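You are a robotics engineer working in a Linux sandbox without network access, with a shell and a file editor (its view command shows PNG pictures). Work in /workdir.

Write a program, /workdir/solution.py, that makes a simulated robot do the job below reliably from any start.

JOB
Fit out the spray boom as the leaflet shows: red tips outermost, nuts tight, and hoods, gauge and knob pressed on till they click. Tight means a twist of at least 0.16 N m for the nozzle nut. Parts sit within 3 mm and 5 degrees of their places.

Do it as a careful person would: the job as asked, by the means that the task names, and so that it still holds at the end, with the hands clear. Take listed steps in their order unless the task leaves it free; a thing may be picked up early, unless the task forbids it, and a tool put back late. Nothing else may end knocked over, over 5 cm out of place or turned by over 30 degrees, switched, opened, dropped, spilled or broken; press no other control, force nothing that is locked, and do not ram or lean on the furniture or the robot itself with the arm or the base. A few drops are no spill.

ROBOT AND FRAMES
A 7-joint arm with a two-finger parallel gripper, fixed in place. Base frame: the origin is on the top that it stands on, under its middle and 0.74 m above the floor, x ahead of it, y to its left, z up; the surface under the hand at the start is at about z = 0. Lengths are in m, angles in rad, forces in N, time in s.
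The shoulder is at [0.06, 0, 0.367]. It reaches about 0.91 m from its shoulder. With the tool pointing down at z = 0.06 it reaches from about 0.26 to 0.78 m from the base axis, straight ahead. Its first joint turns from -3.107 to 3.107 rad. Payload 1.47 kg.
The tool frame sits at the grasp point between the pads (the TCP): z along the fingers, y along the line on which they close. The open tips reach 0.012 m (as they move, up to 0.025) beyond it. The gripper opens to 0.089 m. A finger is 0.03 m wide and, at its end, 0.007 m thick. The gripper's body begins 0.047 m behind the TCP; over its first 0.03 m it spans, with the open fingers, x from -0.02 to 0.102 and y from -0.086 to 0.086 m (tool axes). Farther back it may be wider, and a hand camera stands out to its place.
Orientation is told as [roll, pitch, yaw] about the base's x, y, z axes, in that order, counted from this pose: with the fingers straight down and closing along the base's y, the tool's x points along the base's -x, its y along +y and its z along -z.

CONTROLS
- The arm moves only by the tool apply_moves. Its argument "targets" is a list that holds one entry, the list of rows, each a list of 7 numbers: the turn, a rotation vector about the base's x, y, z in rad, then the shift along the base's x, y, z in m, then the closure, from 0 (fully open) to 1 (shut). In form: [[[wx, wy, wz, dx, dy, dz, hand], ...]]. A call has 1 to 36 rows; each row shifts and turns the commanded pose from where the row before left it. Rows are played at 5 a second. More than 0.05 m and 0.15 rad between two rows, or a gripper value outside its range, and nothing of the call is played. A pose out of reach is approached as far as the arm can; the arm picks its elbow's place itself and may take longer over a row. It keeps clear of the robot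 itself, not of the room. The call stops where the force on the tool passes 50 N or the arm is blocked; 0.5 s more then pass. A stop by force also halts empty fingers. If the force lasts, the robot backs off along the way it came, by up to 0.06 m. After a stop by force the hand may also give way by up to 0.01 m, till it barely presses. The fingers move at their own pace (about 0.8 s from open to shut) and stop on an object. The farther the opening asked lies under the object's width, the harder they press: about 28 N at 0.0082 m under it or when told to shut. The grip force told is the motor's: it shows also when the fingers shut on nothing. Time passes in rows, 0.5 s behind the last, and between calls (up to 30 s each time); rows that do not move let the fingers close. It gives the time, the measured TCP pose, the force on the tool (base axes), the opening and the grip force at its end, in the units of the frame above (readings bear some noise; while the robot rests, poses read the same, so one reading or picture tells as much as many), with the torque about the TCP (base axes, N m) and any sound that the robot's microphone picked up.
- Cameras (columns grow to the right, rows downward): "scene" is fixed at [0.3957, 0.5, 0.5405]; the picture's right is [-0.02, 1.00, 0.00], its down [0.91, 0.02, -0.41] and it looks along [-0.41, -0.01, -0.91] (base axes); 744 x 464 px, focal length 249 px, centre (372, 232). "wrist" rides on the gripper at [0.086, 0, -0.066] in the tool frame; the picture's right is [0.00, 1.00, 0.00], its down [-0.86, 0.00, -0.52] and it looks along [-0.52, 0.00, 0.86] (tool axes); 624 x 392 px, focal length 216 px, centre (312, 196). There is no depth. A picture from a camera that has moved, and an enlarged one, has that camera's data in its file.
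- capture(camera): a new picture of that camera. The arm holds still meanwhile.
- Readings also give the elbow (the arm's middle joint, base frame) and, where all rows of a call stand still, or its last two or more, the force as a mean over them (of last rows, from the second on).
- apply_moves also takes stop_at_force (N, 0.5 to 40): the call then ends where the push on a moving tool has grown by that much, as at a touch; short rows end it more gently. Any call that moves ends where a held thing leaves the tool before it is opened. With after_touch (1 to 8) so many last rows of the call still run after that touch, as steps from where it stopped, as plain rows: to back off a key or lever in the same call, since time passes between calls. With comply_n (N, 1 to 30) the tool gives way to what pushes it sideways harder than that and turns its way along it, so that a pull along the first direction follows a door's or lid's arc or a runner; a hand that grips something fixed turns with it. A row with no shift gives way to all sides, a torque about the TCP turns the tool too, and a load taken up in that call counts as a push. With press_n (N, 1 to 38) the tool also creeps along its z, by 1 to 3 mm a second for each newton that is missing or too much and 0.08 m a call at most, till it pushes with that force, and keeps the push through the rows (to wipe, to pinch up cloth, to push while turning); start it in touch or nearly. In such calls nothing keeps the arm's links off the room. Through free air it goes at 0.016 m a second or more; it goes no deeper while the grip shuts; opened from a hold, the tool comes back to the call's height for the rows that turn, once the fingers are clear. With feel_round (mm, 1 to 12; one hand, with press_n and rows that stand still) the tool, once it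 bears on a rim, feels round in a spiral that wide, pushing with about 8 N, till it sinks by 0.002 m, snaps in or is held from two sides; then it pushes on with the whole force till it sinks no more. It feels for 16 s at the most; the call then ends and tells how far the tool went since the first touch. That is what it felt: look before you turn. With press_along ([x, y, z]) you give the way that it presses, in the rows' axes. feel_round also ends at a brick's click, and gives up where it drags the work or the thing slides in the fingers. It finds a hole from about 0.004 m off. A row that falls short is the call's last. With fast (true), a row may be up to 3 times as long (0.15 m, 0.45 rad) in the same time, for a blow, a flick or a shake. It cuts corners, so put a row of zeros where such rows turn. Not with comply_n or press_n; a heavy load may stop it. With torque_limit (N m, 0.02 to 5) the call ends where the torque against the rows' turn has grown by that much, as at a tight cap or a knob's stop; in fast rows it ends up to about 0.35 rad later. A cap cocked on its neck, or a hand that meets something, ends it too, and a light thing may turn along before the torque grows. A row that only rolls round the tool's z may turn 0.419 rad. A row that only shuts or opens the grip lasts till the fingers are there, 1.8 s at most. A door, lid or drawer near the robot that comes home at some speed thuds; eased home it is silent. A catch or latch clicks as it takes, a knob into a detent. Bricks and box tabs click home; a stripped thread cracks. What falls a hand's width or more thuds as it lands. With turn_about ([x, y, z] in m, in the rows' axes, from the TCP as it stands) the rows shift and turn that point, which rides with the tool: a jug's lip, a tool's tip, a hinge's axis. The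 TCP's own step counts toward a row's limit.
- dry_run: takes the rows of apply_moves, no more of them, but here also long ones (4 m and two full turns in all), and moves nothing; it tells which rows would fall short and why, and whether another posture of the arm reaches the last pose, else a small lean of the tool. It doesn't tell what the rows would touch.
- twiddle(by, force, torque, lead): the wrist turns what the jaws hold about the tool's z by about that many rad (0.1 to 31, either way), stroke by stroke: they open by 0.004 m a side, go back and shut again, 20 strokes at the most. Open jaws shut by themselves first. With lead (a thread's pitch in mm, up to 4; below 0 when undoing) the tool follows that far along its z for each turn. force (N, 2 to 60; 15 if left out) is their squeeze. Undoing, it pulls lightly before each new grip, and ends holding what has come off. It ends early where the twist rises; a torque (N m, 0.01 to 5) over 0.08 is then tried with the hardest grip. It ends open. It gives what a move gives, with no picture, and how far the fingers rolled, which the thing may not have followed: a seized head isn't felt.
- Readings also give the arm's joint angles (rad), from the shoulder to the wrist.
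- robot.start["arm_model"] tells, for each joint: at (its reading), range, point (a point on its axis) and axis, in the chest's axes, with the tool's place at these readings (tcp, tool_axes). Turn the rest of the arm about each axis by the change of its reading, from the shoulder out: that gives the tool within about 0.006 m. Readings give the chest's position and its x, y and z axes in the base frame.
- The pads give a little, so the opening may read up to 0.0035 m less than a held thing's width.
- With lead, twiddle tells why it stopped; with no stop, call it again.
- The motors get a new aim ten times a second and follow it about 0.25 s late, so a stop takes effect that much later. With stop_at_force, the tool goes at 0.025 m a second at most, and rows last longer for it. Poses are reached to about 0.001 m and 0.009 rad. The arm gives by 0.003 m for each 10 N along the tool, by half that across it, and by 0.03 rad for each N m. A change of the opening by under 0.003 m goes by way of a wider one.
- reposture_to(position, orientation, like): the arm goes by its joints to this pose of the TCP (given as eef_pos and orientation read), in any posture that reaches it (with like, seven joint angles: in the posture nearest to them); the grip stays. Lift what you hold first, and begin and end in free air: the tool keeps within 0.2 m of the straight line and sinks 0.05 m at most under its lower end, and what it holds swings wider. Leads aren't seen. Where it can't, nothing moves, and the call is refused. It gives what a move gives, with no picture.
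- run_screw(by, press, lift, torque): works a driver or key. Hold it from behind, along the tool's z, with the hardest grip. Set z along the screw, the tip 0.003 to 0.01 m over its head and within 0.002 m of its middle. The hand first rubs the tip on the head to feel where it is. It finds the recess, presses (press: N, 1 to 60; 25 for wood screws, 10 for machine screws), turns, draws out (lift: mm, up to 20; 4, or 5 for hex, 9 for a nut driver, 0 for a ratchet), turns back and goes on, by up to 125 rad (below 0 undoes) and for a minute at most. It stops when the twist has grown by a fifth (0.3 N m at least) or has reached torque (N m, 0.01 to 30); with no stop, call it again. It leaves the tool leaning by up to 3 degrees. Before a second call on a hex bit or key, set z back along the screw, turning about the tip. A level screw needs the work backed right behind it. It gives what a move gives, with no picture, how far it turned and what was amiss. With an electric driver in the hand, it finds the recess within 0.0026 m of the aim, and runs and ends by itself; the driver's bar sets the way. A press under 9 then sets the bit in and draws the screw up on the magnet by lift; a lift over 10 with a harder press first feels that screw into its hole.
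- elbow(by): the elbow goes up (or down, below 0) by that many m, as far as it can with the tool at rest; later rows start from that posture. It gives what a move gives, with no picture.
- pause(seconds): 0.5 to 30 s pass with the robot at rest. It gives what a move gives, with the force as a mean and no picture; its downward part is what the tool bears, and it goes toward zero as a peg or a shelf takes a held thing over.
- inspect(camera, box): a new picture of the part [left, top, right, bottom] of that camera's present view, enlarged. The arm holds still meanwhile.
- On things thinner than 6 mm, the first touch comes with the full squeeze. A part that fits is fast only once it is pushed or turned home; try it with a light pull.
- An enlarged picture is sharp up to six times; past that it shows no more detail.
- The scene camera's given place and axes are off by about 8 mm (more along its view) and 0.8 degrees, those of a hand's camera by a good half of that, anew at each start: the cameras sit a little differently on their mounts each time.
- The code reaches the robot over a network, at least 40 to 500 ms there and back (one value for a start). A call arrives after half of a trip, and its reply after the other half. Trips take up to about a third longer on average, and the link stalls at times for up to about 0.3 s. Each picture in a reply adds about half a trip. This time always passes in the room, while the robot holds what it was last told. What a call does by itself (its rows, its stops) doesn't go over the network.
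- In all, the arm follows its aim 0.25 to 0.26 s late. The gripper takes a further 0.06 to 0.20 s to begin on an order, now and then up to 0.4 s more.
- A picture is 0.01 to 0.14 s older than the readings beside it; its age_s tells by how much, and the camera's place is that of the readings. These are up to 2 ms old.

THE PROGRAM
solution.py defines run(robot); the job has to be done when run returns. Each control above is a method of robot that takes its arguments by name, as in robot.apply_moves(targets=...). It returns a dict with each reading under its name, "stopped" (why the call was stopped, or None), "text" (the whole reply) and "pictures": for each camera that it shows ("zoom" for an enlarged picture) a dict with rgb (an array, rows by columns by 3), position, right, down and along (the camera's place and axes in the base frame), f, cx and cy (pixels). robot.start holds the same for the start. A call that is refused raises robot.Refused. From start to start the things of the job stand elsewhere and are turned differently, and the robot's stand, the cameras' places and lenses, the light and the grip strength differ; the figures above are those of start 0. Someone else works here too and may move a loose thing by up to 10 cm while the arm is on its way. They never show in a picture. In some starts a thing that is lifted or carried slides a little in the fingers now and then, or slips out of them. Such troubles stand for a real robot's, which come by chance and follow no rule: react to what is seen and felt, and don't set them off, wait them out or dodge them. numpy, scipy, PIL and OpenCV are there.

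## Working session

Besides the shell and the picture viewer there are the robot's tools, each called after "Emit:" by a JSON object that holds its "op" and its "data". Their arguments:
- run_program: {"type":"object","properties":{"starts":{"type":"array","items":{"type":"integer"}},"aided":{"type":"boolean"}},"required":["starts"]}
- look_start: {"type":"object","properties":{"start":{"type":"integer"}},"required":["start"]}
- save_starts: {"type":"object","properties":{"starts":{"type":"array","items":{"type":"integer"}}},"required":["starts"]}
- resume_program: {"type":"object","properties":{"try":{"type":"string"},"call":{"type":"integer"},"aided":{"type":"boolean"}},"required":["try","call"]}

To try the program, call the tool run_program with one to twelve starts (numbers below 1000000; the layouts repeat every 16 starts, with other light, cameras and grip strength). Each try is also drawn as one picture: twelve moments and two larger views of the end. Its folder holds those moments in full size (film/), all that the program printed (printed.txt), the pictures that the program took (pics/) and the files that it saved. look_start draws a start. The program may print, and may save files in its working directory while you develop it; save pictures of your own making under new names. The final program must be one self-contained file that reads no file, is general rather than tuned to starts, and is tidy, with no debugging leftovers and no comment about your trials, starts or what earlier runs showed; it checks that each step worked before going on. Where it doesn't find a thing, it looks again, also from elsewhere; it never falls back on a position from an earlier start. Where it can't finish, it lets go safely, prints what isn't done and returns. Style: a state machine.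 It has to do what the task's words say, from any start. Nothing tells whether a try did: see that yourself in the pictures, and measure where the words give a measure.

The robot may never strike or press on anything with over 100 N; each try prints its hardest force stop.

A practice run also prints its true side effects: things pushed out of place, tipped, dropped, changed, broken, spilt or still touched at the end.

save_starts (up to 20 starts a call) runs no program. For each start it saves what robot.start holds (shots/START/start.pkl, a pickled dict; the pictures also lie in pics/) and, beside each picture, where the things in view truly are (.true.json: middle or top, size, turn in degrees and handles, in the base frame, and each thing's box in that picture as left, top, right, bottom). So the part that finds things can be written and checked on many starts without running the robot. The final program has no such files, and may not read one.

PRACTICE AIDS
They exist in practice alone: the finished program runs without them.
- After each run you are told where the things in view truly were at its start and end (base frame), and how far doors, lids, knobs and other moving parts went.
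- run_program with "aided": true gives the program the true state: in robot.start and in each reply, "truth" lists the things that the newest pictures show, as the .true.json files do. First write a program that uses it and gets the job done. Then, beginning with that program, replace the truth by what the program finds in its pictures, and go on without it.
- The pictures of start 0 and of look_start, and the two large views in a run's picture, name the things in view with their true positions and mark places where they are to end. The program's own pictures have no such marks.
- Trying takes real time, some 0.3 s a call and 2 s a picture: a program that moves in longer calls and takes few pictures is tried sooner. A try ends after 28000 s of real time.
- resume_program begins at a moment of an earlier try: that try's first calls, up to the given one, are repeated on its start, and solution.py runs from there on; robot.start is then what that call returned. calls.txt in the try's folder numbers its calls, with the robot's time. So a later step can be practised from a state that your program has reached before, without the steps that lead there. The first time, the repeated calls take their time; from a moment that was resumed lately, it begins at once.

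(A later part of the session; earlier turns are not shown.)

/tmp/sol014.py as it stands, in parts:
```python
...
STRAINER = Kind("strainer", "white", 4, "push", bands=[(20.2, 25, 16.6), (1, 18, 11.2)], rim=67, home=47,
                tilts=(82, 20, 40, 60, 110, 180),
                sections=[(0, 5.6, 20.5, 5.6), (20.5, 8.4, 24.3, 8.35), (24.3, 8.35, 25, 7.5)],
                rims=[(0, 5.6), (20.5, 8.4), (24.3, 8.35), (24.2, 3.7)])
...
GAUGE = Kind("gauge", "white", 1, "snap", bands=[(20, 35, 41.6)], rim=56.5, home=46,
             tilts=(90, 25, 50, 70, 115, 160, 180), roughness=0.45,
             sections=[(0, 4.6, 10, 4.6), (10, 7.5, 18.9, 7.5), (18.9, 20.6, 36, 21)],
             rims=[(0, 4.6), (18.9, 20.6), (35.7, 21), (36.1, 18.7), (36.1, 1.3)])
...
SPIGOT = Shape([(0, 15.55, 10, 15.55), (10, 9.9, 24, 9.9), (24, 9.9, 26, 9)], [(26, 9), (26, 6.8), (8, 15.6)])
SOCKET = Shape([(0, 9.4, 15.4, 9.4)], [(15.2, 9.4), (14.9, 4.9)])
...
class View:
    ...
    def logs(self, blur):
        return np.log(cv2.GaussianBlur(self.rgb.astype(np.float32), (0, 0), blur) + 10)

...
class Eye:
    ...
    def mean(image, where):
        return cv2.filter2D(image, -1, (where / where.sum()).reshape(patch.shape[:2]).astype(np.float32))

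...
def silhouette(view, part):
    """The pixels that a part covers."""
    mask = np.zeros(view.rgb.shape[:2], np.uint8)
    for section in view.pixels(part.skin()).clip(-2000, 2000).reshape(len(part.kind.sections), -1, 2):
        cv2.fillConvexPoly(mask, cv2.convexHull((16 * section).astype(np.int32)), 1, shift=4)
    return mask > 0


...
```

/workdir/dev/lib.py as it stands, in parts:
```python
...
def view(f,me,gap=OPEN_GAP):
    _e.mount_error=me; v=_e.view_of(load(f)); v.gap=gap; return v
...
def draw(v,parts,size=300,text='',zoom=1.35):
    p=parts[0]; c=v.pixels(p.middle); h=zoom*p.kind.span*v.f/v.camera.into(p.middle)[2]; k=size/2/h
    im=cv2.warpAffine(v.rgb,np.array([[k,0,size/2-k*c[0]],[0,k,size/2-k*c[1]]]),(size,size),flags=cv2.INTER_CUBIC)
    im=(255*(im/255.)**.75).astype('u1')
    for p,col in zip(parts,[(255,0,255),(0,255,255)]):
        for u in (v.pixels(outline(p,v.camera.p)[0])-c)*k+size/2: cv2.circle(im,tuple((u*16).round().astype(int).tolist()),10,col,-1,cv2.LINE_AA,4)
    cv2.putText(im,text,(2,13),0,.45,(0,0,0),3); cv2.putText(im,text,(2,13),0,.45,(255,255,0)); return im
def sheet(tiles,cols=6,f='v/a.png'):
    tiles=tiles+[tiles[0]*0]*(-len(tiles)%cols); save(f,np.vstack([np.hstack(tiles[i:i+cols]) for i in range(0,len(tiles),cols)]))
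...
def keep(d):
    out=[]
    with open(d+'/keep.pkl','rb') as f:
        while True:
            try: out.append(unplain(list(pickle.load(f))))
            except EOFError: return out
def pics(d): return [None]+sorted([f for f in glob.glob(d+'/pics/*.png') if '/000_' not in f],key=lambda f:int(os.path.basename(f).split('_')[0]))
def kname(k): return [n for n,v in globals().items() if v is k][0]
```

```bash
cd /workdir && cat src/j_job.py; cat dev/dbg.py dev/lib.py dev/ed.py dev/mk.sh dev/t11.py
```

```text
# ---------------------------------------------------------------- the job

STEPS = [(kind, f"nozzle {n}")
         for kinds in ([STRAINER] * 4, [RED_TIP, BLUE_TIP, BLUE_TIP, RED_TIP], [NUT] * 4, [HOOD] * 4)
         for n, kind in enumerate(kinds, 1)] + [(GAUGE, "tee"), (KNOB, "tap")]
ATTEMPTS_PER_STEP = 12
SQUEEZE = 0.006         # how far under a part's width the fingers are asked to close
LIGHT_TOUCH, FIRM_TOUCH, SNAP_FORCE = 4, 8, 25
NUT_TORQUE, NUT_PITCH = 0.25, 2


class Job:
    """The state machine: each state is a method that gives the next one."""

    def __init__(self, robot):
        self.scene = robot.start["pictures"]["scene"]
        self.bench = Bench()
        self.arm = Arm(robot)
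        self.eye = Eye(robot, self.arm)
        self.pilot = Pilot(self.arm, self.eye, self.bench, Kinematics(robot.start))
        self.scout = Scout(self.eye, self.pilot, self.bench)
        self.planner = Planner(self.pilot)
        self.done = set()
        self.attempts = Counter()
        self.step = None        # the kind and the seat that are being worked on
        self.part = self.goal = self.hold = self.stance = None
        self.last_seen = None   # where a part went missing

    def run(self):
        state = self.locate
        while state:
            DEBUG("==", state.__name__)
            try:
                state = state()
            except (Slipped, Unable) as trouble:
                DEBUG("TROUBLE", repr(trouble), self.arm.pose.p, self.arm.gap)
                DEBUG_PRINT(state.__name__, self.part and self.part.kind.name, repr(trouble))
                self.attempts[self.step] += 1
                state = None if state == self.finish else self.finish if self.out_of_attempts() else self.recover
        missing = [f"{kind.name} on {seat}" for kind, seat in STEPS if (kind, seat) not in self.done]
        print("Not done: " + ", ".join(missing) if missing else "The boom is fitted out.")

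    def out_of_attempts(self):
        return self.attempts[self.step] > ATTEMPTS_PER_STEP

    def seated(self, kind, seat, foot):
        return Part(kind, self.bench.seat(seat, foot + kind.height / 2), seat=seat)

    def hover(self, stance, height=HOVER):
        """Go to above a stance, and make sure that the way down is in reach."""
        pose = stance.pose.shifted(height * way_out(stance.pose))
        (joints,), (reached,) = self.pilot.kinematics.solve([pose])
        self.stance = stance
        if reached:
            self.pilot.travel(pose, joints, self.hold.part if self.arm.holding else None)
            self.arm.line(pose)
        if not reached or not self.arm.can_follow(stance.pose):
            raise Unable("the place is out of reach")

    def rise(self, height=HOVER):
        self.arm.line(self.arm.aim.shifted(height * way_out(self.arm.aim)), step=0.01)

    # ---- getting to know the bench

    def locate(self):
        """Find the boom, and calibrate the hand camera on the rack beside it."""
        self.arm.line(self.arm.aim.shifted(max(0, 0.34 - self.arm.aim.p[2]) * UP), step=0.03)
        if not self.scout.find_boom(self.scene):
            raise Unable("the boom is not to be seen")
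        for place, along, roll in (((-0.115, 0.1), 0.1, 2.4), ((-0.03, 0.16), 0.08, 0.8),
                                   ((-0.115, 0.05), 0.12, -0.8), ((-0.1, 0.14), 0.06, -2.4)):
            self.scout.views += self.scout.look_from([*place, 0.24], [-0.115, along, 0], roll)
        if self.scout.calibrate() < 3:
            raise Unable("the rack is not to be seen")
        self.scout.table = table_colour(self.scout.views, self.bench)
        return self.survey

    def survey(self):
        """Find the leaflet and the loose parts, and measure the seats."""
        bench, scout = self.bench, self.scout
        views = scout.look_from([0.06, 0.15, 0.36], [0.1, 0.15, 0]) + scout.look_from([0.06, -0.1, 0.36], [0.1, -0.15, 0])
        bench.leaflet = find_leaflet(views, bench) if views else None
        scout.views += views
        self.last_seen = bench.boom.out([-0.1, 0, 0])
        scout.search(self.last_seen, lambda covered: covered > 0.25 and all(len(bench.loose(k)) >= k.count for k in KINDS),
                     seen_already=list(scout.views))
        scout.calibrate()
        for seat in SEATS:
            scout.measure_seat(seat, scout.from_two_sides(bench.stack(seat)[0]))
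        DEBUG_KEEP("map", bench, self.eye.mount_error, scout.table)
        return self.choose

    # ---- getting a part

    def choose(self):
        """Take the leaflet's next step, and a part for it."""
        DEBUG_STATE(self)
        self.step = next((step for step in STEPS if step not in self.done), None)
        self.attempts[self.step] += 1
        self.hold, self.stance, self.arm.sounds = None, None, ""
        if self.out_of_attempts():
            return self.finish
        if self.step is None:
            return self.inspect
        kind, seat = self.step
        DEBUG("STEP", kind.name, seat, self.attempts[self.step])
        self.part = self.bench.stack(seat)[-1]
        if self.part.kind is kind:
            return self.examine_seat
        self.part = min(self.bench.loose(kind), default=None,
                        key=lambda part: part.failures + np.linalg.norm(part.middle - self.bench.seat(seat)))
        return self.examine if self.part else self.search

    def search(self):
        """Look for a missing part, more closely each time."""
        kind, _ = self.step
        self.scout.search(self.last_seen, lambda _: self.bench.loose(kind), (0.3, 0.22)[self.attempts[self.step] % 2])
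        if not self.bench.loose(kind):
            self.attempts[self.step] += 2
        return self.choose

    def examine(self):
        """Measure the part and its close neighbours."""
        part = self.part
        for other in [part] + self.bench.loose():
            close = np.linalg.norm(other.middle - part.middle) < other.kind.span + part.kind.span + 0.025
            if close and not other.measured and other in self.bench.parts and not self.scout.study(other):
                self.forget(other)
                return self.choose
        return self.plan if part.kind is self.step[0] else self.choose

    def forget(self, part):
        DEBUG_PRINT("forget", part.kind.name, part.middle.round(3))
        self.last_seen = part.middle
        if part in self.bench.parts:
            self.bench.parts.remove(part)

    def plan(self):
        """Plan the part's way to its seat; failing that, to open table; failing that, move what is in the way."""
        kind, seat = self.step
        part, goal = self.part, self.seated(kind, seat, max(kind.home, kind.rim - 0.012))

        def moves():
            yield part, goal
            if part.tilt > 0.2:
                yield from product([part], self.planner.resting_places(part))
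            for other in self.planner.in_the_way(part, goal):
                if other.measured or self.scout.study(other):
                    yield from product([other], self.planner.resting_places(other))
            yield from product([part], self.planner.resting_places(part))

        for self.part, self.goal in moves():
            if plan := self.planner.plan(self.part, self.goal):
                self.hold, self.stance = plan
                DEBUG_PLAN(self)
                return self.approach
        part.failures, part.measured = part.failures + 1, False
        raise Unable("no way to grip the part")

    def approach(self):
        """Go to above the part, and see that it and the things round it are still where they were."""
        part, stance, planned = self.part, self.stance, self.part.middle
        self.arm.grip(stance.opening)
        self.hover(stance)
        part.measured = self.scout.confirm(part, STANDING if part.tilt < 0.01 else freedom(1, 0.2, 0.02))
        self.scout.take_stock(self.eye.look())
        stance.pose = stance.pose.shifted(part.middle - planned)
        if not part.measured or self.planner.spare_room(stance.pose, stance.opening, [part]) < -MM:
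            DEBUG_PRINT("changed", part.kind.name, part.measured)
            return self.choose
        return self.pick

    def pick(self):
        """Close the fingers on the part and lift it."""
        arm, part, stance, width = self.arm, self.part, self.stance, self.hold.width
        if arm.line(stance.pose, step=0.004, touch=LIGHT_TOUCH) and np.linalg.norm(arm.pose.p - stance.pose.p) > 2 * MM:
            raise Unable("something is under the fingers")
        arm.settle(stance.pose, 0.6 * MM)
        DEBUG("pick miss", (arm.pose.p - stance.pose.p) * 1000)
        arm.grip(width - SQUEEZE)
        DEBUG("gap", arm.gap, width, (arm.pose.p - stance.pose.p) * 1000)
        if not -0.0035 < arm.gap - width < 0.0015:
            raise Unable("the part is not between the fingers")
        held = part.within(arm.pose)
        self.hold = Hold(Part(part.kind, held.middle * [1, 0, 1], unit(held.axis * [1, 0, 1])), width)
        self.bench.parts.remove(part)
        arm.holding = width
        self.rise()
        return self.carry

    # ---- fitting it

    def carry(self):
        """Take the part to above its goal."""
        stance = self.planner.stance(self.goal, self.hold)
        if stance is None:
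            raise Unable("no room for the hand")
        top = self.bench.stack(self.goal.seat)[-1] if self.goal.seat else None
        clear = (top.at(top.kind.height)[2] if top else 0) + 0.022 + self.part.kind.radius
        self.hover(stance, clear - self.goal.skin()[:, 2].min())
        return self.align

    def align(self):
        """See how the part sits in the fingers and where the seat is, and bring them in line."""
        arm, goal = self.arm, self.goal
        guess = self.hold.part.out_of(arm.pose)
        top = self.bench.stack(goal.seat)[-1] if goal.seat else guess
        view = self.eye.look_at((guess.middle + top.middle) / 2, guess.kind.span + 0.025)
        DEBUG_HELD(self, guess)
        leeway = freedom(1.5, 0.2, 0.02)
        fit, score = measure([Edges(view, self.bench, [])], [guess], 0.006, leeway)
        DEBUG("in hand", (fit.middle - guess.middle) @ arm.pose.R * 1000, np.degrees(fit.axis @ arm.pose.R - guess.axis @ arm.pose.R), score, DEBUG_TRUTH(fit))
        DEBUG_KEEP("held", fit, [Edges(view, self.bench, [])], score, guess)
        if score > FAIR_FIT:
            self.hold = Hold(Part(fit.kind, fit.middle, guess.axis).within(arm.pose), self.hold.width)
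        if goal.seat:
            self.bench.parts.append(guess)
            self.scout.measure_seat(goal.seat, [Edges(view, self.bench, [top])])
            self.bench.parts.remove(guess)
            goal.middle = self.bench.seat(goal.seat, goal.middle[2])
        axes = self.stance.pose.R
        self.stance.pose = Pose(goal.middle - axes @ self.hold.part.middle, axes)
        return self.insert if goal.seat else self.set_down

    def insert(self):
        """Lower the part into its seat, feeling round if it catches on the rim."""
        arm, kind, goal = self.arm, self.part.kind, self.goal
        top = self.bench.stack(goal.seat)[-1]

        def foot():
            return arm.pose.out(self.hold.part.at(0))[2]

        def lower(height, force):
            return arm.line(arm.aim.shifted((height - foot()) * UP), step=0.002, touch=force)

        for height in (top.at(top.kind.height)[2] + 0.008, kind.rim + 0.003):
            pose = self.stance.pose.shifted((height - goal.at(0)[2]) * UP)
            if arm.line(pose, step=0.004, touch=LIGHT_TOUCH):
                break
            arm.settle(pose, 0.5 * MM)
            DEBUG("insert miss", (arm.pose.p - pose.p) * 1000)
        else:
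            lower(kind.home - 0.002, LIGHT_TOUCH)
        DEBUG("foot", foot(), (arm.pose.p - self.stance.pose.p)[:2] * 1000, arm.reply["force"])
        if foot() > kind.rim - 1.3 * MM:
            DEBUG_PRINT("feel", kind.name, round(foot(), 4))
            arm.feel_for_hole(0.004)
            DEBUG("foot", foot(), (arm.pose.p - self.stance.pose.p)[:2] * 1000)
            if foot() > kind.rim - 1.3 * MM:
                raise Unable("the part does not go in")
        if kind.fitting == "snap":
            lower(kind.home - 0.010, SNAP_FORCE)
            DEBUG("foot", foot(), arm.reply["force"])
        return self.release

    def set_down(self):
        self.arm.line(self.stance.pose.shifted(0.008 * UP), step=0.004, touch=LIGHT_TOUCH)
        self.arm.line(self.stance.pose.shifted(-0.001 * UP), step=0.001, touch=LIGHT_TOUCH)
        return self.release

    def release(self):
        part = self.part
        part.become(self.hold.part.out_of(self.arm.pose), measured=False)
        part.seat = self.goal.seat
        self.bench.parts.append(part)
        self.hold = None
        self.arm.let_go(self.stance.opening)
        self.rise()
        return self.check if part.seat else self.choose

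    def check(self):
        """A quick look whether the part has stayed on its seat."""
        return self.judge if self.scout.confirm(self.part, freedom(0.7, 2, 0.02)) else self.examine_seat

    def examine_seat(self):
        if self.scout.study_on_seat(self.part):
            return self.judge
        self.forget(self.part)
        return self.choose

    def judge(self):
        """A part that sits square is made fast; one that is only perched counts as loose again."""
        part, kind = self.part, self.part.kind
        offset = part.at(0) - self.bench.seat(part.seat, kind.rim)
        DEBUG("judge", offset * 1000, np.degrees(part.tilt))
        if np.linalg.norm(offset[:2]) > 0.004 or offset[2] > 0.002 or part.tilt > 0.17:
            DEBUG_PRINT("perched", kind.name)
            part.seat = None
            return self.choose
        part.become(self.seated(kind, part.seat, max(kind.home, part.at(0)[2])))
        return self.tighten if kind.fitting == "screw" else self.accept if "snap" in self.arm.sounds else self.press

    def stand_over(self, hold):
        """Go to above the seated part, for this hold on it."""
        stance = self.planner.stance(self.part, hold)
        if stance is None:
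            raise Unable("no room for the hand")
        self.hover(stance, 0.03)
        return stance

    def tighten(self):
        arm = self.arm
        stance = self.stand_over(holds(self.part.kind, 0, 0.0)[0])
        arm.grip(stance.opening)
        if arm.line(stance.pose, step=0.004, touch=LIGHT_TOUCH):
            raise Unable("something is under the fingers")
        arm.settle(stance.pose, 0.4 * MM)
        tight = any(arm.screw(26, NUT_TORQUE, NUT_PITCH) for _ in range(2))
        arm.aim = Pose(arm.pose.p, turn(UP, arm.pose.yaw + np.pi) @ TOOL_DOWN)
        self.rise()
        if not tight:
            raise Unable("the nut does not get tight")
        return self.press

    def press(self):
        """Press the part home with the finger ends, and feel how high it then stands."""
        arm, part, kind = self.arm, self.part, self.part.kind
        gap = 0.002 if kind.fitting == "push" else kind.bands[0, 2] - 0.0095
        stance = self.stand_over(Hold(Part(kind, (finger_reach(gap) + kind.height / 2 + 0.012) * UP, -UP), gap))
        arm.grip(gap)
        home = kind.home + kind.height + finger_reach(gap)
        if not arm.line(stance.pose, step=0.004, touch=LIGHT_TOUCH):
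            arm.line(Pose(np.r_[stance.pose.p[:2], home - 0.011], stance.pose.R), step=0.002,
                     touch=SNAP_FORCE if kind.fitting == "snap" else FIRM_TOUCH)
        proud = arm.pose.p[2] - home
        DEBUG("proud", proud * 1000, arm.reply["force"])
        self.rise()
        if abs(proud) > 0.002:
            raise Unable("the part is not at its height")
        return self.accept

    def accept(self):
        kind, seat = self.step
        self.part.become(self.seated(kind, seat, kind.home))
        self.done.add(self.step)
        return self.choose

    # ---- trouble, and the end

    def recover(self):
        """Get clear after trouble. A part that is still held is put on open table."""
        arm = self.arm
        if self.stance:
            self.planner.failed.append(self.stance.pose)
        if not arm.holding and self.hold:
            if self.part in self.bench.parts:
                self.part.failures, self.part.measured = self.part.failures + 1, False
            else:
                self.last_seen = arm.pose.p
                if self.goal.seat and np.linalg.norm((arm.pose.p - self.goal.middle)[:2]) < 0.04:
                    self.bench.parts.append(self.goal)
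            arm.grip(self.hold.width + 0.008)
            self.hold = None
        if arm.pose.p[2] < 0.17:
            self.rise()
        if not arm.holding:
            return self.choose if self.last_seen is not None else self.locate
        rests = self.planner.resting_places(self.hold.part.out_of(arm.pose))
        self.goal = next((rest for rest in rests if self.planner.stance(rest, self.hold)), self.goal)
        return self.carry

    def inspect(self):
        """A last look at every seat."""
        for seat in SEATS:
            top = self.bench.stack(seat)[-1]
            if self.pilot.watch(top, 0.21, (0.5, 0.3)) and not self.scout.confirm(top, STANDING):
                self.done.discard((top.kind, seat))
        return self.finish if len(self.done) == len(STEPS) else self.choose

    def finish(self):
        """Put down what may still be held, and take the hand away."""
        arm = self.arm
        if arm.holding:
            arm.line(arm.aim.shifted(-arm.aim.p[2] * UP), step=0.004, touch=LIGHT_TOUCH)
            arm.let_go(arm.holding + 0.01)
        arm.line(arm.aim.shifted(max(0, 0.22 - arm.aim.p[2]) * UP))
        return None


def run(robot):
    robot = DEBUG_ROBOT(robot)
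    Job(robot).run()
import time as _time, pickle as _pickle, os as _os
np.set_printoptions(suppress=True, linewidth=200, precision=4)
_OFFLINE=_os.path.exists('/workdir/dev') and _os.getcwd()=='/workdir'
_STATE={'t':0,'calls':0}
def DEBUG(*a):
    a=[round(float(x),4) if isinstance(x,(float,np.floating)) else x for x in a]
    if _OFFLINE: print('  #',*a)
    else:
        with open('log.txt','a') as f: print(f"[{_STATE['calls']} {_STATE['t']:.0f}]",*a,file=f)
def DEBUG_KEEP(*a):
    if not _OFFLINE:
        with open('keep.pkl','ab') as f: _pickle.dump((_STATE['calls'],*[_plain(x) for x in a]),f)
def _plain(x):
    if isinstance(x,Part): return dict(kind=[n for n,v in globals().items() if v is x.kind][0],middle=x.middle,axis=x.axis,seat=x.seat)
    if isinstance(x,Pose): return dict(p=x.p,R=x.R)
    if isinstance(x,Bench): return dict(boom=_plain(x.boom),leaflet=_plain(x.leaflet),parts=_plain(x.parts))
    if isinstance(x,Edges): return dict(call=x.view.picture.get('call'),gap=x.view.gap)
    if isinstance(x,(list,tuple)): return [_plain(y) for y in x]
    return x
class DEBUG_ROBOT:
    def __init__(s,r): s.r=r; s.start=r.start; s.Refused=r.Refused
    def __getattr__(s,n):
        def f(**k):
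            _STATE['calls']+=1
            r=getattr(s.r,n)(**k); _STATE['t']=r.get('t',_STATE['t'])
            for p in (r.get('pictures') or {}).values(): p['call']=_STATE['pics']=_STATE.get('pics',0)+1
            if r.get('pictures'): _STATE['truth']=r.get('truth')
            if r.get('heard') or (r.get('stopped') and 'stop_at_force' not in k): DEBUG('  >',n,r.get('stopped'),r.get('heard'))
            return r
        return f
def DEBUG_TRUTH(part):
    t=_STATE.get('truth') or []
    if isinstance(t,dict): t=t.get('things',[])
    t=[x for x in t if 'centre' in x and getattr(part.kind,'name','?').split()[-1] in x['name']]
    if not t: return ''
    x=min(t,key=lambda x:np.linalg.norm(part.middle-x['centre']))
    return f"err {((part.middle-x['centre'])*1000).round(1)} tilt {np.degrees(part.tilt):.0f}/{x['tilt']}"
def DEBUG_PRINT(*a):
    DEBUG('!!',*a); print(f"[{_STATE['calls']}]",*a)
def DEBUG_STATE(j):
    DEBUG_KEEP('state',j.bench,j.eye.mount_error,j.scout.table,[STEPS.index(s) for s in j.done])
def DEBUG_PLAN(j):
    h,s=j.hold,j.stance; a=h.part.axis
    DEBUG(f"PLAN {j.part.kind.name} -> {j.goal.seat or j.goal.middle} tilt {np.degrees(j.part.tilt):.0f}->{np.degrees(j.goal.tilt):.0f} slant {np.degrees(np.arctan2(a[0],-a[2])):.0f} foot {(h.part.at(0)-[0,0,finger_reach(h.width)]).round(4)*1e3} hc {h.cost:.2f} lean {np.degrees(np.arccos(-s.pose.R[2,2])):.0f} play {(s.opening-h.width)*1e3:.0f} cost {s.cost:.2f}")
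    if not j.goal.seat: DEBUG_PRINT('relocate',j.part.kind.name,round(np.degrees(j.part.tilt)),round(np.degrees(j.goal.tilt)))
def DEBUG_HELD(j,g):
    t=_STATE.get('truth') or []
    if isinstance(t,dict): t=t.get('things',[])
    t=[x for x in t if 'centre' in x and g.kind.name.split()[-1] in x['name']]
    if t:
        x=min(t,key=lambda x:np.linalg.norm(g.middle-x['centre'])); d=(x['centre']-g.middle)@j.arm.pose.R*1000
        DEBUG('HELD true-guess (tool)',d.round(1),'tilt',x['tilt'])
        if np.linalg.norm(d)>1.8 or abs(x['tilt']-np.degrees(g.tilt))>3: DEBUG_PRINT('held off',g.kind.name,d.round(1),x['tilt'])
import sys,glob,json,pickle,os,time
sys.path.insert(0,'/workdir/dev')
from pio import load,save
_src=sorted(glob.glob('/workdir/src/*.py'))
for _f in [_src[0],'/workdir/dev/dbg.py']+_src[1:]:
    exec(compile(open(_f).read(),_f,'exec'),globals())
def start(n): return pickle.load(open(f'/workdir/shots/{n}/start.pkl','rb'))
def yaw_of(f): return np.arctan2(f.R[1,0],f.R[0,0])
NAMES={'gauze strainer':STRAINER,'red spray tip':RED_TIP,'blue spray tip':BLUE_TIP,'nozzle nut':NUT,'drift hood':HOOD,'pressure gauge':GAUGE}
def truth(n):
    out=[]
    for d in os.listdir('/workdir/shots'):
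        if int(d)%16!=n%16: continue
        for f in glob.glob(f'/workdir/shots/{d}/pics/*.true.json'):
            for t in json.load(open(f))['things']:
                k=NAMES.get(t['name'],KNOB if 'knob' in t['name'] else None)
                if k and not any(p.kind is k and np.linalg.norm(p.middle-t['centre'])<.004 for p in out):
                    p=Part(k,np.array(t['centre'])); p.t=t; out.append(p)
    return out
class Fake:
    def __init__(s,n): s.start=start(n)
_e=Eye(Fake(0),Arm(Fake(0)))
def view(f,me,gap=OPEN_GAP):
    _e.mount_error=me; v=_e.view_of(load(f)); v.gap=gap; return v
def survey(d):
    c=np.load(d+'/cal.npy'); return [view(f,c[:6]) for f in sorted(glob.glob(d+'/pics/*wrist.png'))],Pose.on_table(*c[6:]),c[:6]
SURVEYS={int(x[:-8].split('start')[1]):x[:-8] for x in sorted(glob.glob('/workdir/runs/01[01]_*/cal.npy'))}
def draw(v,parts,size=300,text='',zoom=1.35):
    p=parts[0]; c=v.pixels(p.middle); h=zoom*p.kind.span*v.f/v.camera.into(p.middle)[2]; k=size/2/h
    im=cv2.warpAffine(v.rgb,np.array([[k,0,size/2-k*c[0]],[0,k,size/2-k*c[1]]]),(size,size),flags=cv2.INTER_CUBIC)
    im=(255*(im/255.)**.75).astype('u1')
    for p,col in zip(parts,[(255,0,255),(0,255,255)]):
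        for u in (v.pixels(outline(p,v.camera.p)[0])-c)*k+size/2: cv2.circle(im,tuple((u*16).round().astype(int).tolist()),10,col,-1,cv2.LINE_AA,4)
    cv2.putText(im,text,(2,13),0,.45,(0,0,0),3); cv2.putText(im,text,(2,13),0,.45,(255,255,0)); return im
def sheet(tiles,cols=6,f='v/a.png'):
    tiles=tiles+[tiles[0]*0]*(-len(tiles)%cols); save(f,np.vstack([np.hstack(tiles[i:i+cols]) for i in range(0,len(tiles),cols)]))
def unplain(x):
    if isinstance(x,list): return [unplain(y) for y in x]
    if isinstance(x,dict):
        if 'kind' in x: return Part(globals()[x['kind']],x['middle'],x['axis'],x['seat'])
        if 'R' in x: return Pose(x['p'],x['R'])
        if 'boom' in x:
            b=Bench(); b.boom,b.leaflet,b.parts=unplain(x['boom']),unplain(x['leaflet']),unplain(x['parts']); return b
    return x
def keep(d):
    out=[]
    with open(d+'/keep.pkl','rb') as f:
        while True:
            try: out.append(unplain(list(pickle.load(f))))
            except EOFError: return out
def pics(d): return [None]+sorted([f for f in glob.glob(d+'/pics/*.png') if '/000_' not in f],key=lambda f:int(os.path.basename(f).split('_')[0]))
def kname(k): return [n for n,v in globals().items() if v is k][0]
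def sub(f,a,b,n=1):
    import glob
    f=glob.glob(f'/workdir/src/{f}*')[0] if len(f)==1 else f
    s=open(f).read(); assert a in s,(f,a); open(f,'w').write(s.replace(a,b,n))
def cut(f,a,b,new):
    import glob
    f=glob.glob(f'/workdir/src/{f}*')[0] if len(f)==1 else f
    s=open(f).read(); i=s.index(a); j=s.index(b,i+1) if b else len(s); open(f,'w').write(s[:i]+new+s[j:])
#!/bin/bash
# usage: mk.sh [extra.py]  -> debug build
cd /workdir; cat src/a_head.py dev/dbg.py src/[b-z]_*.py $1 > solution.py; python -m py_compile solution.py
from lib import *
DEBUG=lambda *a:None
import builtins
def setup(d):
    n=int(d.split('start')[1]); K=keep(d); B=K[0][2]
    r=Fake(n); arm=Arm(r); eye=Eye(r,arm); pil=Pilot(arm,eye,B,Kinematics(r.start)); return B,pil,Planner(pil)
def goal(B,k,seat): return Part(k,B.seat(seat,max(k.home,k.rim-.012)+k.height/2),seat=seat)
def show(r):
    if not r: return 'NONE'
    h,s=r; a=h.part.axis
    return f"slant {np.degrees(np.arctan2(a[0],-a[2])):.0f} foot {(h.part.at(0)-[0,0,finger_reach(h.width)]).round(4)*1e3} hc {h.cost:.2f} lean {np.degrees(np.arccos(-s.pose.R[2,2])):.0f} play {(s.opening-h.width)*1e3:.0f} cost {s.cost:.2f}"
if __name__=='__main__':
  for k in KINDS: h=holds(k,0,0.)[0]; print(k.name,len(holds(k,0,0.)),(h.part.at(0)[2]-finger_reach(h.width))*1e3,h.cost)
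  for d in sorted(glob.glob('runs/013_*')):
    B,pil,P=setup(d); T=[]
    for p in B.loose():
        seat={GAUGE:'tee',KNOB:'tap'}.get(p.kind,'nozzle %d'%np.random.randint(1,5))
        t=time.time(); r=P.plan(p,goal(B,p.kind,seat)); t=time.time()-t; T.append(t)
        if not r or r[1].cost>.9 or abs(r[0].part.axis[0])>.01: print(d[9:],p.kind.name,p.middle.round(3),show(r),round(t,1))
    print(d,np.median(T),max(T))
```

```bash
cd /workdir; ls runs | tail -30; cat dev/t14.py dev/t18.py dev/pio.py; ls runs/014_start38 runs/014_start38/pics | head -30; cat $(ls runs/014_start38/pics/*zoom.json | head -1); du -sh runs; df -h . | tail -1
```

```text
007_start0
007_start6
008_start0
009_start0
010_start4
010_start9
011_start16
011_start17
011_start18
011_start19
011_start21
011_start22
011_start23
011_start24
011_start26
011_start27
011_start30
011_start31
013_start0
013_start19
013_start36
013_start37
013_start38
013_start41
013_start43
013_start46
014_start0
014_start38
014_start7
015_start7
from lib import *
tiles=[]
for d in sys.argv[2:]:
    F=pics(d)
    for e in keep(d):
        if e[1] in('map','state'): me=e[3]
        if e[1]=='held' and kname(e[2].kind) in sys.argv[1]:
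            v=view(F[e[3][0]['call']],me,e[3][0]['gap']); tiles.append(draw(v,[e[2],e[5]],330,f'{d[-2:]} {e[0]} {e[4]:.2f}'))
sheet(tiles[:15],5)
from lib import *
d='runs/014_start7'; K=keep(d); st=[e for e in K if e[1]=='state'][-1]; B,me,tc=st[2:5]; P=np.array([.2528,-.2605,.02])
tiles=[]
vs=[view(f,me,.002) for f in pics(d)[1:] if 'wrist' in f and int(os.path.basename(f)[:3])>255]
vs=[v for v in vs if v.shows(P,25)]; print(len(vs))
seen=[]
for v in sorted(vs,key=lambda v:np.linalg.norm(v.camera.p-P)):
    if any(np.linalg.norm(v.camera.p-s)<.02 for s in seen): continue
    seen.append(v.camera.p)
    u=v.pixels(P).astype(int); m=colour_mask(v,'white',tc); im=v.rgb.copy(); im2=im.copy(); im2[m]=(255,0,255)
    c=lambda a:cv2.resize(a[u[1]-24:u[1]+24,u[0]-24:u[0]+24],(192,192),interpolation=cv2.INTER_NEAREST)
    tiles.append(np.vstack([c(im),c(im2)])); print(B.boom.into(v.camera.p)-B.boom.into(P))
    if len(tiles)==7: break
sheet(tiles,7)
import json,glob,numpy as np,cv2
def load(f):
    p=json.load(open(f[:-4]+'.json'))
    for k in('position','right','down','along'): p[k]=np.array(p[k])
    p['rgb']=cv2.imread(f)[...,::-1].copy(); return p
from scipy.spatial.transform import Rotation as Rot
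np.set_printoptions(suppress=True,linewidth=200)
CAL0=np.load('dev/cal0.npy')[:6]
def proj(p,X,x=CAL0):
    R=Rot.from_matrix(np.stack([p['right'],p['down'],p['along']],1)).as_matrix()
    q=(X-p['position']-R@x[:3])@(R@Rot.from_rotvec(x[3:6]).as_matrix()); return q[...,:2]/q[...,2:]*p['f']+[p['cx']-.5,p['cy']-.5]
def hit(p,u,v,z,x=CAL0):
    R=Rot.from_matrix(np.stack([p['right'],p['down'],p['along']],1)).as_matrix(); o=p['position']+R@x[:3]
    d=R@Rot.from_rotvec(x[3:6]).as_matrix()@[(u+.5-p['cx'])/p['f'],(v+.5-p['cy'])/p['f'],1]; return o+d*(z-o[2])/d[2]
def plane(p,o,e1,e2,r1,r2,s,grid=10,x=CAL0,gamma=1):
    # mm ranges; e1 to the right, e2 up
    a=np.arange(r1[0],r1[1],1/s); b=np.arange(r2[1],r2[0],-1/s); A,B=np.meshgrid(a,b)
    uv=proj(p,np.array(o)+A[...,None]*np.array(e1)/1e3+B[...,None]*np.array(e2)/1e3,x).astype('f')
    im=cv2.remap(p['rgb'],uv[...,0],uv[...,1],cv2.INTER_CUBIC); im=(255*(im/255.)**gamma).astype('u1'); ov=im.copy()
    for t in range(-(-r1[0]//grid)*grid,r1[1],grid):
        u=int((t-r1[0])*s); cv2.line(ov,(u,0),(u,im.shape[0]),(0,255,255))
    for t in range(-(-r2[0]//grid)*grid,r2[1],grid):
        u=int((r2[1]-t)*s); cv2.line(ov,(0,u),(im.shape[1],u),(0,255,255))
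    im=cv2.addWeighted(im,.75,ov,.25,0)
    for t in range(-(-r1[0]//grid)*grid,r1[1],grid): cv2.putText(im,str(t),(int((t-r1[0])*s)+1,10),0,.35,(255,0,255))
    for t in range(-(-r2[0]//grid)*grid,r2[1],grid): cv2.putText(im,str(t),(0,int((r2[1]-t)*s)-1),0,.35,(255,0,255))
    return im
def save(f,im): cv2.imwrite(f,im[...,::-1])
runs/014_start38:
calls.txt
film
film.png
keep.pkl
log.txt
pics
printed.txt
solution.py

runs/014_start38/pics:
000_scene.json
000_scene.png
000_wrist.json
000_wrist.png
007_wrist.json
007_wrist.png
011_wrist.json
011_wrist.png
014_wrist.json
014_wrist.png
018_wrist.json
018_wrist.png
021_wrist.json
021_wrist.png
025_wrist.json
025_wrist.png
028_wrist.json
028_wrist.png
032_wrist.json
{"position": [0.2107, -0.2543, 0.2638], "right": [-0.7655, 0.6435, 0.0031], "down": [0.6159, 0.7312, 0.2934], "along": [0.1865, 0.2264, -0.956], "f": 1067.5, "cx": 317.0, "cy": 525.3, "age_s": 0.048}579M	runs
/dev/vda        252G  2.1G   80G   3% /
```

```bash
cd /workdir && cat > dev/t19.py <<'E'
from lib import *
for d in ['runs/014_start7','runs/014_start38','runs/014_start0']:
    K=keep(d); P=pics(d); _,_,B,me,table=[k for k in K if k[1]=='map'][0]
    tiles=[]
    for k in K:
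        if k[1]=='fit' and k[2].kind in(STRAINER,GAUGE,SPIGOT,SOCKET):
            for e in k[3]:
                v=view(P[e['call']],me,e['gap']); p=k[2]
                L=v.logs(1)-table.astype('f'); s=silhouette(v,p)
                b=L[s]; top=b[b[:,2]>=np.percentile(b[:,2],70)]
                print(d[9:],k[0],kname(p.kind),p.middle.round(3),round(k[4],2),np.percentile(b[:,2],[30,50,70,85]).round(2),(top[:,0]-top[:,2]).mean().round(2))
                if d.endswith('7'): tiles.append(draw(v,[p],200,f'{k[0]} {kname(p.kind)} {k[4]:.2f}'))
    if tiles: sheet(tiles[:42],7)
E
python dev/t19.py | awk 'NR<45 || NR%3==0'
```

```text
start7 50 SPIGOT [ 0.171 -0.279  0.054] 0.77 [-0.99 -0.76 -0.49 -0.24] -0.31
start7 50 SPIGOT [ 0.171 -0.279  0.054] 0.77 [-1.46 -1.05 -0.72 -0.4 ] -0.28
start7 56 SPIGOT [ 0.311 -0.279  0.054] 0.76 [-0.96 -0.73 -0.48 -0.22] -0.31
start7 56 SPIGOT [ 0.311 -0.279  0.054] 0.76 [-1.38 -0.91 -0.54 -0.25] -0.29
start7 62 SPIGOT [ 0.451 -0.279  0.054] 0.79 [-0.99 -0.77 -0.52 -0.25] -0.3
start7 62 SPIGOT [ 0.451 -0.279  0.054] 0.79 [-1.55 -1.01 -0.56 -0.24] -0.29
start7 68 SPIGOT [ 0.591 -0.279  0.054] 0.79 [-1.05 -0.77 -0.51 -0.26] -0.3
start7 68 SPIGOT [ 0.591 -0.279  0.054] 0.79 [-1.58 -1.07 -0.68 -0.36] -0.28
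start7 74 SOCKET [ 0.381 -0.279  0.049] 0.69 [-1.21 -0.47 -0.17 -0.05] 0.42
start7 74 SOCKET [ 0.381 -0.279  0.049] 0.69 [-2.36 -1.75 -0.37 -0.14] 0.35
start7 87 STRAINER [ 0.476 -0.224  0.013] 0.78 [0.41 0.54 0.57 0.58] -0.25
start7 87 STRAINER [ 0.476 -0.224  0.013] 0.78 [-0.03  0.36  0.52  0.56] -0.25
start7 92 STRAINER [ 0.476 -0.224  0.013] 0.76 [-0.54  0.27  0.58  0.62] -0.25
start7 104 SPIGOT [ 0.171 -0.28   0.054] 0.7 [-1.37 -0.98 -0.63 -0.36] -0.29
start7 112 STRAINER [ 0.172 -0.28   0.06 ] 0.76 [-1.1   0.28  0.46  0.48] -0.25
start7 126 STRAINER [ 0.652 -0.245  0.013] 0.8 [0.5  0.6  0.62 0.64] -0.25
start7 126 STRAINER [ 0.652 -0.245  0.013] 0.8 [-0.8   0.1   0.52  0.57] -0.25
start7 131 STRAINER [ 0.651 -0.245  0.013] 0.73 [-0.18  0.34  0.48  0.51] -0.24
start7 140 SPIGOT [ 0.311 -0.279  0.054] 0.7 [-1.34 -0.96 -0.61 -0.33] -0.29
start7 152 STRAINER [ 0.309 -0.275  0.07 ] 0.22 [-2.28 -1.52 -0.56 -0.27] 0.03
start7 158 STRAINER [ 0.313 -0.281  0.059] 0.59 [-2.17 -1.39 -0.64 -0.13] -0.31
start7 158 STRAINER [ 0.313 -0.281  0.059] 0.59 [-1.88 -1.23 -0.79 -0.23] -0.3
start7 163 STRAINER [ 0.312 -0.282  0.059] 0.5 [-2.1  -1.38 -0.92 -0.28] -0.29
start7 175 STRAINER [ 0.589 -0.036  0.013] 0.75 [0.52 0.61 0.62 0.63] -0.25
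start7 175 STRAINER [ 0.589 -0.036  0.013] 0.75 [-0.49  0.24  0.52  0.55] -0.25
start7 180 STRAINER [ 0.589 -0.036  0.013] 0.69 [-0.16  0.37  0.52  0.55] -0.25
start7 191 SPIGOT [ 0.311 -0.28   0.054] 0.72 [-1.39 -0.95 -0.62 -0.36] -0.29
start7 203 STRAINER [ 0.312 -0.281  0.06 ] 0.79 [-1.08  0.32  0.53  0.56] -0.25
start7 217 STRAINER [ 0.695 -0.317  0.012] 0.75 [0.47 0.57 0.59 0.6 ] -0.25
start7 217 STRAINER [ 0.695 -0.317  0.012] 0.75 [-0.59  0.17  0.54  0.58] -0.25
start7 222 STRAINER [ 0.695 -0.317  0.012] 0.73 [-0.36  0.33  0.52  0.55] -0.24
start7 232 SPIGOT [ 0.451 -0.28   0.054] 0.73 [-1.35 -0.97 -0.66 -0.35] -0.27
start7 243 STRAINER [ 0.449 -0.281  0.077] 0.25 [-0.52 -0.43  0.22  0.54] -0.24
start7 249 STRAINER [ 0.452 -0.28   0.06 ] 0.84 [0.45 0.56 0.58 0.59] -0.25
start7 249 STRAINER [ 0.452 -0.28   0.06 ] 0.84 [-0.72  0.41  0.59  0.61] -0.25
start7 263 STRAINER [ 0.315 -0.276  0.025] 0.26 [-0.75  0.34  0.58  0.6 ] -0.25
start7 263 STRAINER [ 0.315 -0.276  0.025] 0.26 [-1.44 -1.18 -0.92 -0.7 ] -0.29
start7 263 STRAINER [ 0.314 -0.27   0.051] 0.45 [-0.72 -0.46  0.48  0.59] -0.25
start7 263 STRAINER [ 0.314 -0.27   0.051] 0.45 [-0.37  0.46  0.6   0.63] -0.25
start7 263 GAUGE [ 0.311 -0.279  0.036] 0.73 [-0.89 -0.71 -0.42  0.48] -0.25
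start7 263 GAUGE [ 0.311 -0.279  0.036] 0.73 [-1.4  -0.96 -0.63 -0.41] -0.27
start7 270 STRAINER [ 0.251 -0.26   0.024] 0.5 [-0.52 -0.14  0.19  0.35] -0.28
start7 270 STRAINER [ 0.251 -0.26   0.024] 0.5 [-0.15  0.16  0.34  0.6 ] -0.25
start7 270 STRAINER [ 0.249 -0.26   0.026] 0.57 [-0.46 -0.04  0.31  0.47] -0.26
start7 270 STRAINER [ 0.249 -0.26   0.026] 0.57 [-0.2   0.13  0.32  0.59] -0.25
start38 51 SPIGOT [ 0.211 -0.255  0.054] 0.82 [-1.01 -0.75 -0.43 -0.15] -0.33
start38 57 SPIGOT [ 0.31  -0.156  0.054] 0.77 [-1.23 -0.71 -0.4  -0.15] -0.32
start38 69 SPIGOT [0.508 0.042 0.054] 0.84 [-0.95 -0.66 -0.43 -0.14] -0.32
start38 75 SOCKET [ 0.359 -0.106  0.049] 0.83 [-2.26 -1.55 -0.69 -0.36] 0.52
start38 93 STRAINER [0.456 0.073 0.013] 0.8 [-0.26  0.36  0.6   0.63] -0.27
start38 127 STRAINER [0.293 0.194 0.013] 0.81 [0.45 0.54 0.56 0.57] -0.28
start38 134 GAUGE [0.345 0.155 0.018] 0.9 [0.3  0.61 0.62 0.62] -0.28
start38 158 STRAINER [ 0.312 -0.157  0.061] 0.77 [-1.13  0.29  0.48  0.5 ] -0.27
start38 177 STRAINER [0.48  0.238 0.012] 0.73 [-0.16  0.46  0.61  0.64] -0.27
start38 212 STRAINER [0.592 0.248 0.012] 0.77 [0.48 0.57 0.59 0.6 ] -0.28
start38 227 SPIGOT [0.508 0.042 0.054] 0.79 [-1.33 -0.88 -0.59 -0.29] -0.3
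start38 308 STRAINER [ 0.311 -0.156  0.059] 0.78 [-0.69  0.44  0.53  0.56] -0.27
start38 748 GAUGE [0.345 0.155 0.018] 0.9 [0.43 0.64 0.65 0.65] -0.28
start38 862 GAUGE [ 0.36  -0.107  0.064] 0.9 [0.45 0.64 0.65 0.66] -0.28
start0 56 SPIGOT [0.33  0.209 0.054] 0.81 [-0.97 -0.72 -0.49 -0.21] -0.31
start0 62 SPIGOT [0.331 0.349 0.054] 0.76 [-1.45 -0.97 -0.53 -0.21] -0.28
start0 74 SOCKET [0.33  0.279 0.049] 0.77 [-1.08 -0.53 -0.24 -0.12] 0.39
start0 87 STRAINER [0.277 0.352 0.012] 0.81 [0.   0.43 0.6  0.63] -0.23
start0 108 STRAINER [0.333 0.07  0.061] 0.79 [-1.13  0.25  0.47  0.49] -0.23
start0 127 STRAINER [0.157 0.344 0.012] 0.73 [-0.18  0.4   0.57  0.59] -0.23
start0 161 STRAINER [0.435 0.566 0.012] 0.79 [0.54 0.61 0.64 0.65] -0.23
start0 174 SPIGOT [0.331 0.349 0.054] 0.85 [-1.31 -0.9  -0.57 -0.3 ] -0.28
start0 197 STRAINER [0.188 0.745 0.012] 0.76 [0.   0.45 0.56 0.58] -0.23
start0 230 STRAINER [0.331 0.491 0.062] 0.73 [-0.55  0.48  0.58  0.6 ] -0.23
```

View /workdir/v/a.png

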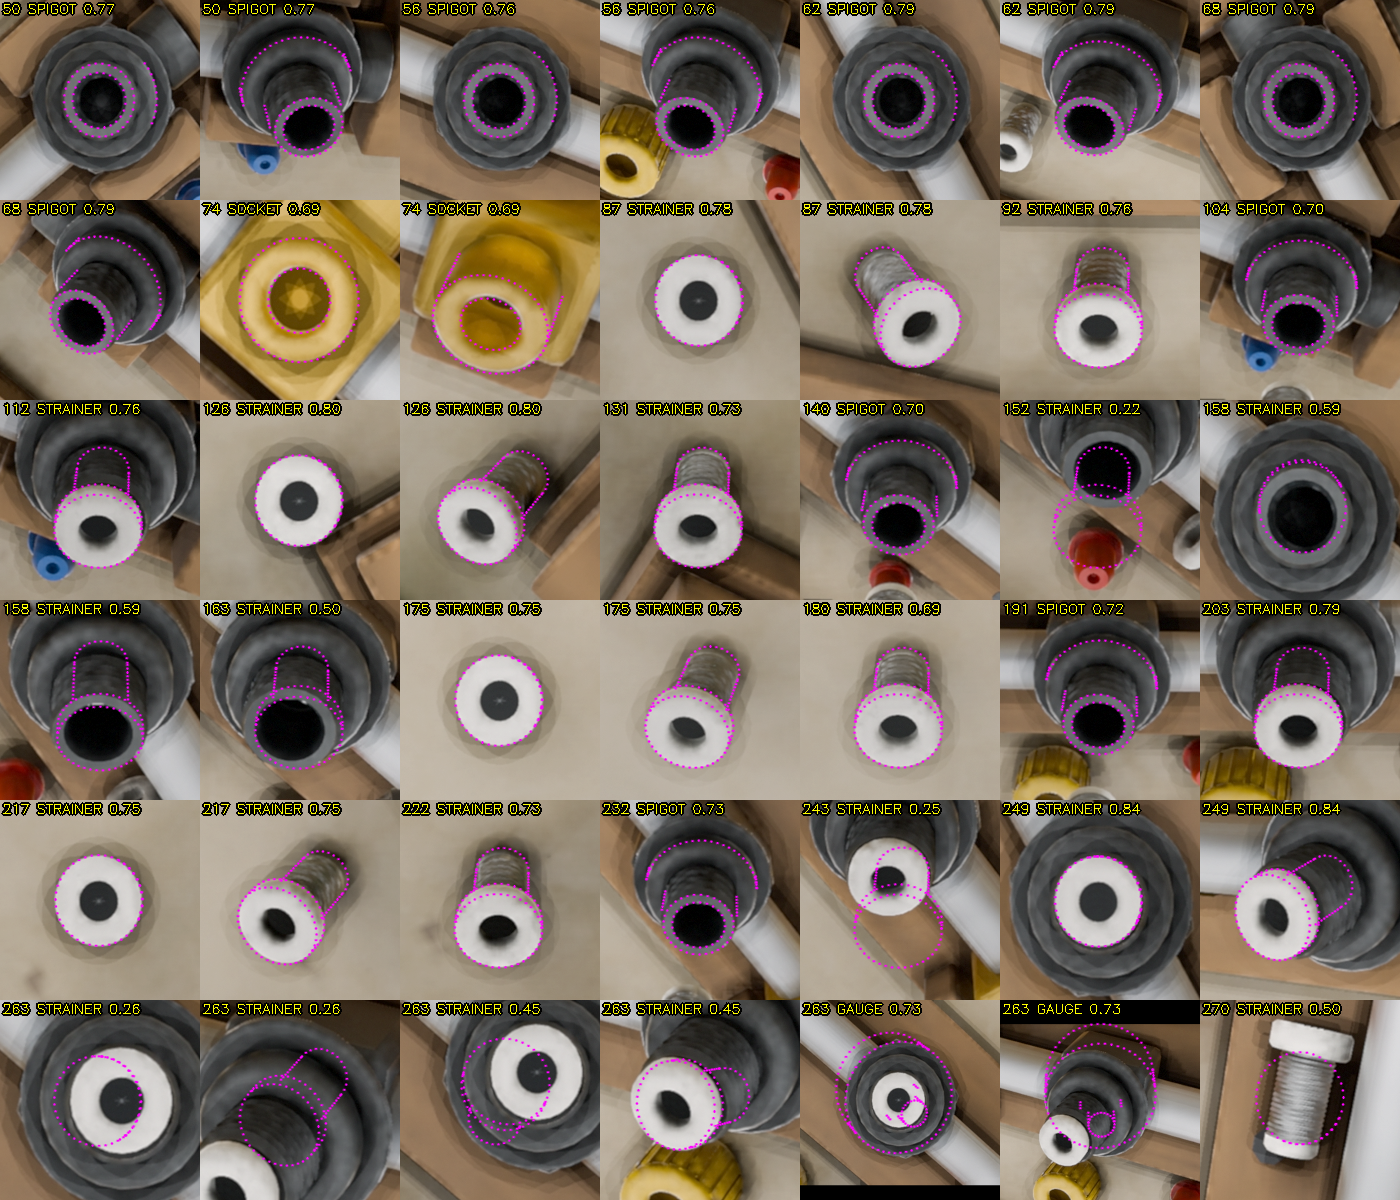

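```bash
cd /workdir && sed -n '/^\[23[0-9] /,/^\[29[0-9] /p' runs/014_start7/log.txt | cut -c1-200 | head -70
```

```text
[231 329] == align
[232 329] HELD true-guess (tool) [-0.8  0.3 -0.2] tilt 1
[232 329] in hand [-0.6412 -1.0648  0.0469] [-0.0438  0.3161  0.0008] 0.6007 err [ 0.9  1.  -0.2] tilt 0/1
[232 329] fit post 1 [ 0.4514 -0.2796  0.054 ] 0.7339 
[232 329] seat nozzle 3 [ 0.3708 -0.2845 -0.0001]
[232 329] == insert
[236 334] insert miss [0.2529 1.1811 0.1508]
[239 338] insert miss [ 0.1529 -0.0189  0.4508]
[240 339] foot 0.0649 [0.9529 0.1811] [0.5, 0.7, -0.8]
[240 339] == release
[242 342] == check
[243 342] fit strainer 1 [ 0.4491 -0.2812  0.0772] 0.2522 err [-1.9 -1.2 17.2] tilt 1/0
[243 342] == examine_seat
[249 349] fit strainer 2 [ 0.4516 -0.2798  0.0598] 0.8361 err [ 0.6  0.2 -0.2] tilt 1/0
[249 349] == judge
[249 349] judge [  0.3261  -0.4755 -19.661 ] 1.2787
[249 349] == press
[255 360] proud 0.4849 [0.1, -0.1, -0.2]
[256 362] == accept
[256 362] == choose
[256 362] STEP strainer nozzle 4 1
[256 362] == examine
[263 369] fit strainer 2 [ 0.3153 -0.2758  0.0245] 0.2587 err [  4.3   5.2 -35.5] tilt 0/0
[263 369] fit strainer 2 [ 0.3137 -0.2705  0.0507] 0.453 err [ 2.7 10.5 -9.3] tilt 22/0
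[263 369] fit gauge 2 [ 0.3112 -0.2793  0.0358] 0.7325 
[263 369] == choose
[263 369] STEP strainer nozzle 4 2
[263 369] == examine
[270 388] fit strainer 2 [ 0.2512 -0.2603  0.0245] 0.5005 err [-0.8  0.7  2.5] tilt 0/84
[270 388] fit strainer 2 [ 0.2486 -0.2602  0.0265] 0.5652 err [-3.4  0.8  4.5] tilt 81/84
[270 388] fit gauge 2 [ 0.2443 -0.2709  0.0272] 0.7373 err [-152.7 -188.9    9.2] tilt 84/0
[277 406] fit red tip 2 [ 0.2743 -0.229   0.01  ] 0.7465 err [ 1.3 -0.  -0. ] tilt 0/0
[277 406] == choose
[277 406] STEP strainer nozzle 4 3
[277 406] == search
[280 408] search [-0.1  -0.    0.02] 1954 [0, 2, 2, 4, 4, 3, 1]
[283 412] search [-0.12 -0.12  0.02] 1859 [0, 2, 2, 4, 4, 3, 1]
[286 417] search [-0.1   0.14  0.02] 1734 [0, 2, 2, 4, 4, 3, 1]
[289 421] search [-0.04 -0.2   0.02] 1646 [0, 2, 2, 4, 4, 3, 1]
[292 425] search [-0.3  -0.12  0.02] 1542 [0, 2, 2, 4, 4, 3, 1]
```

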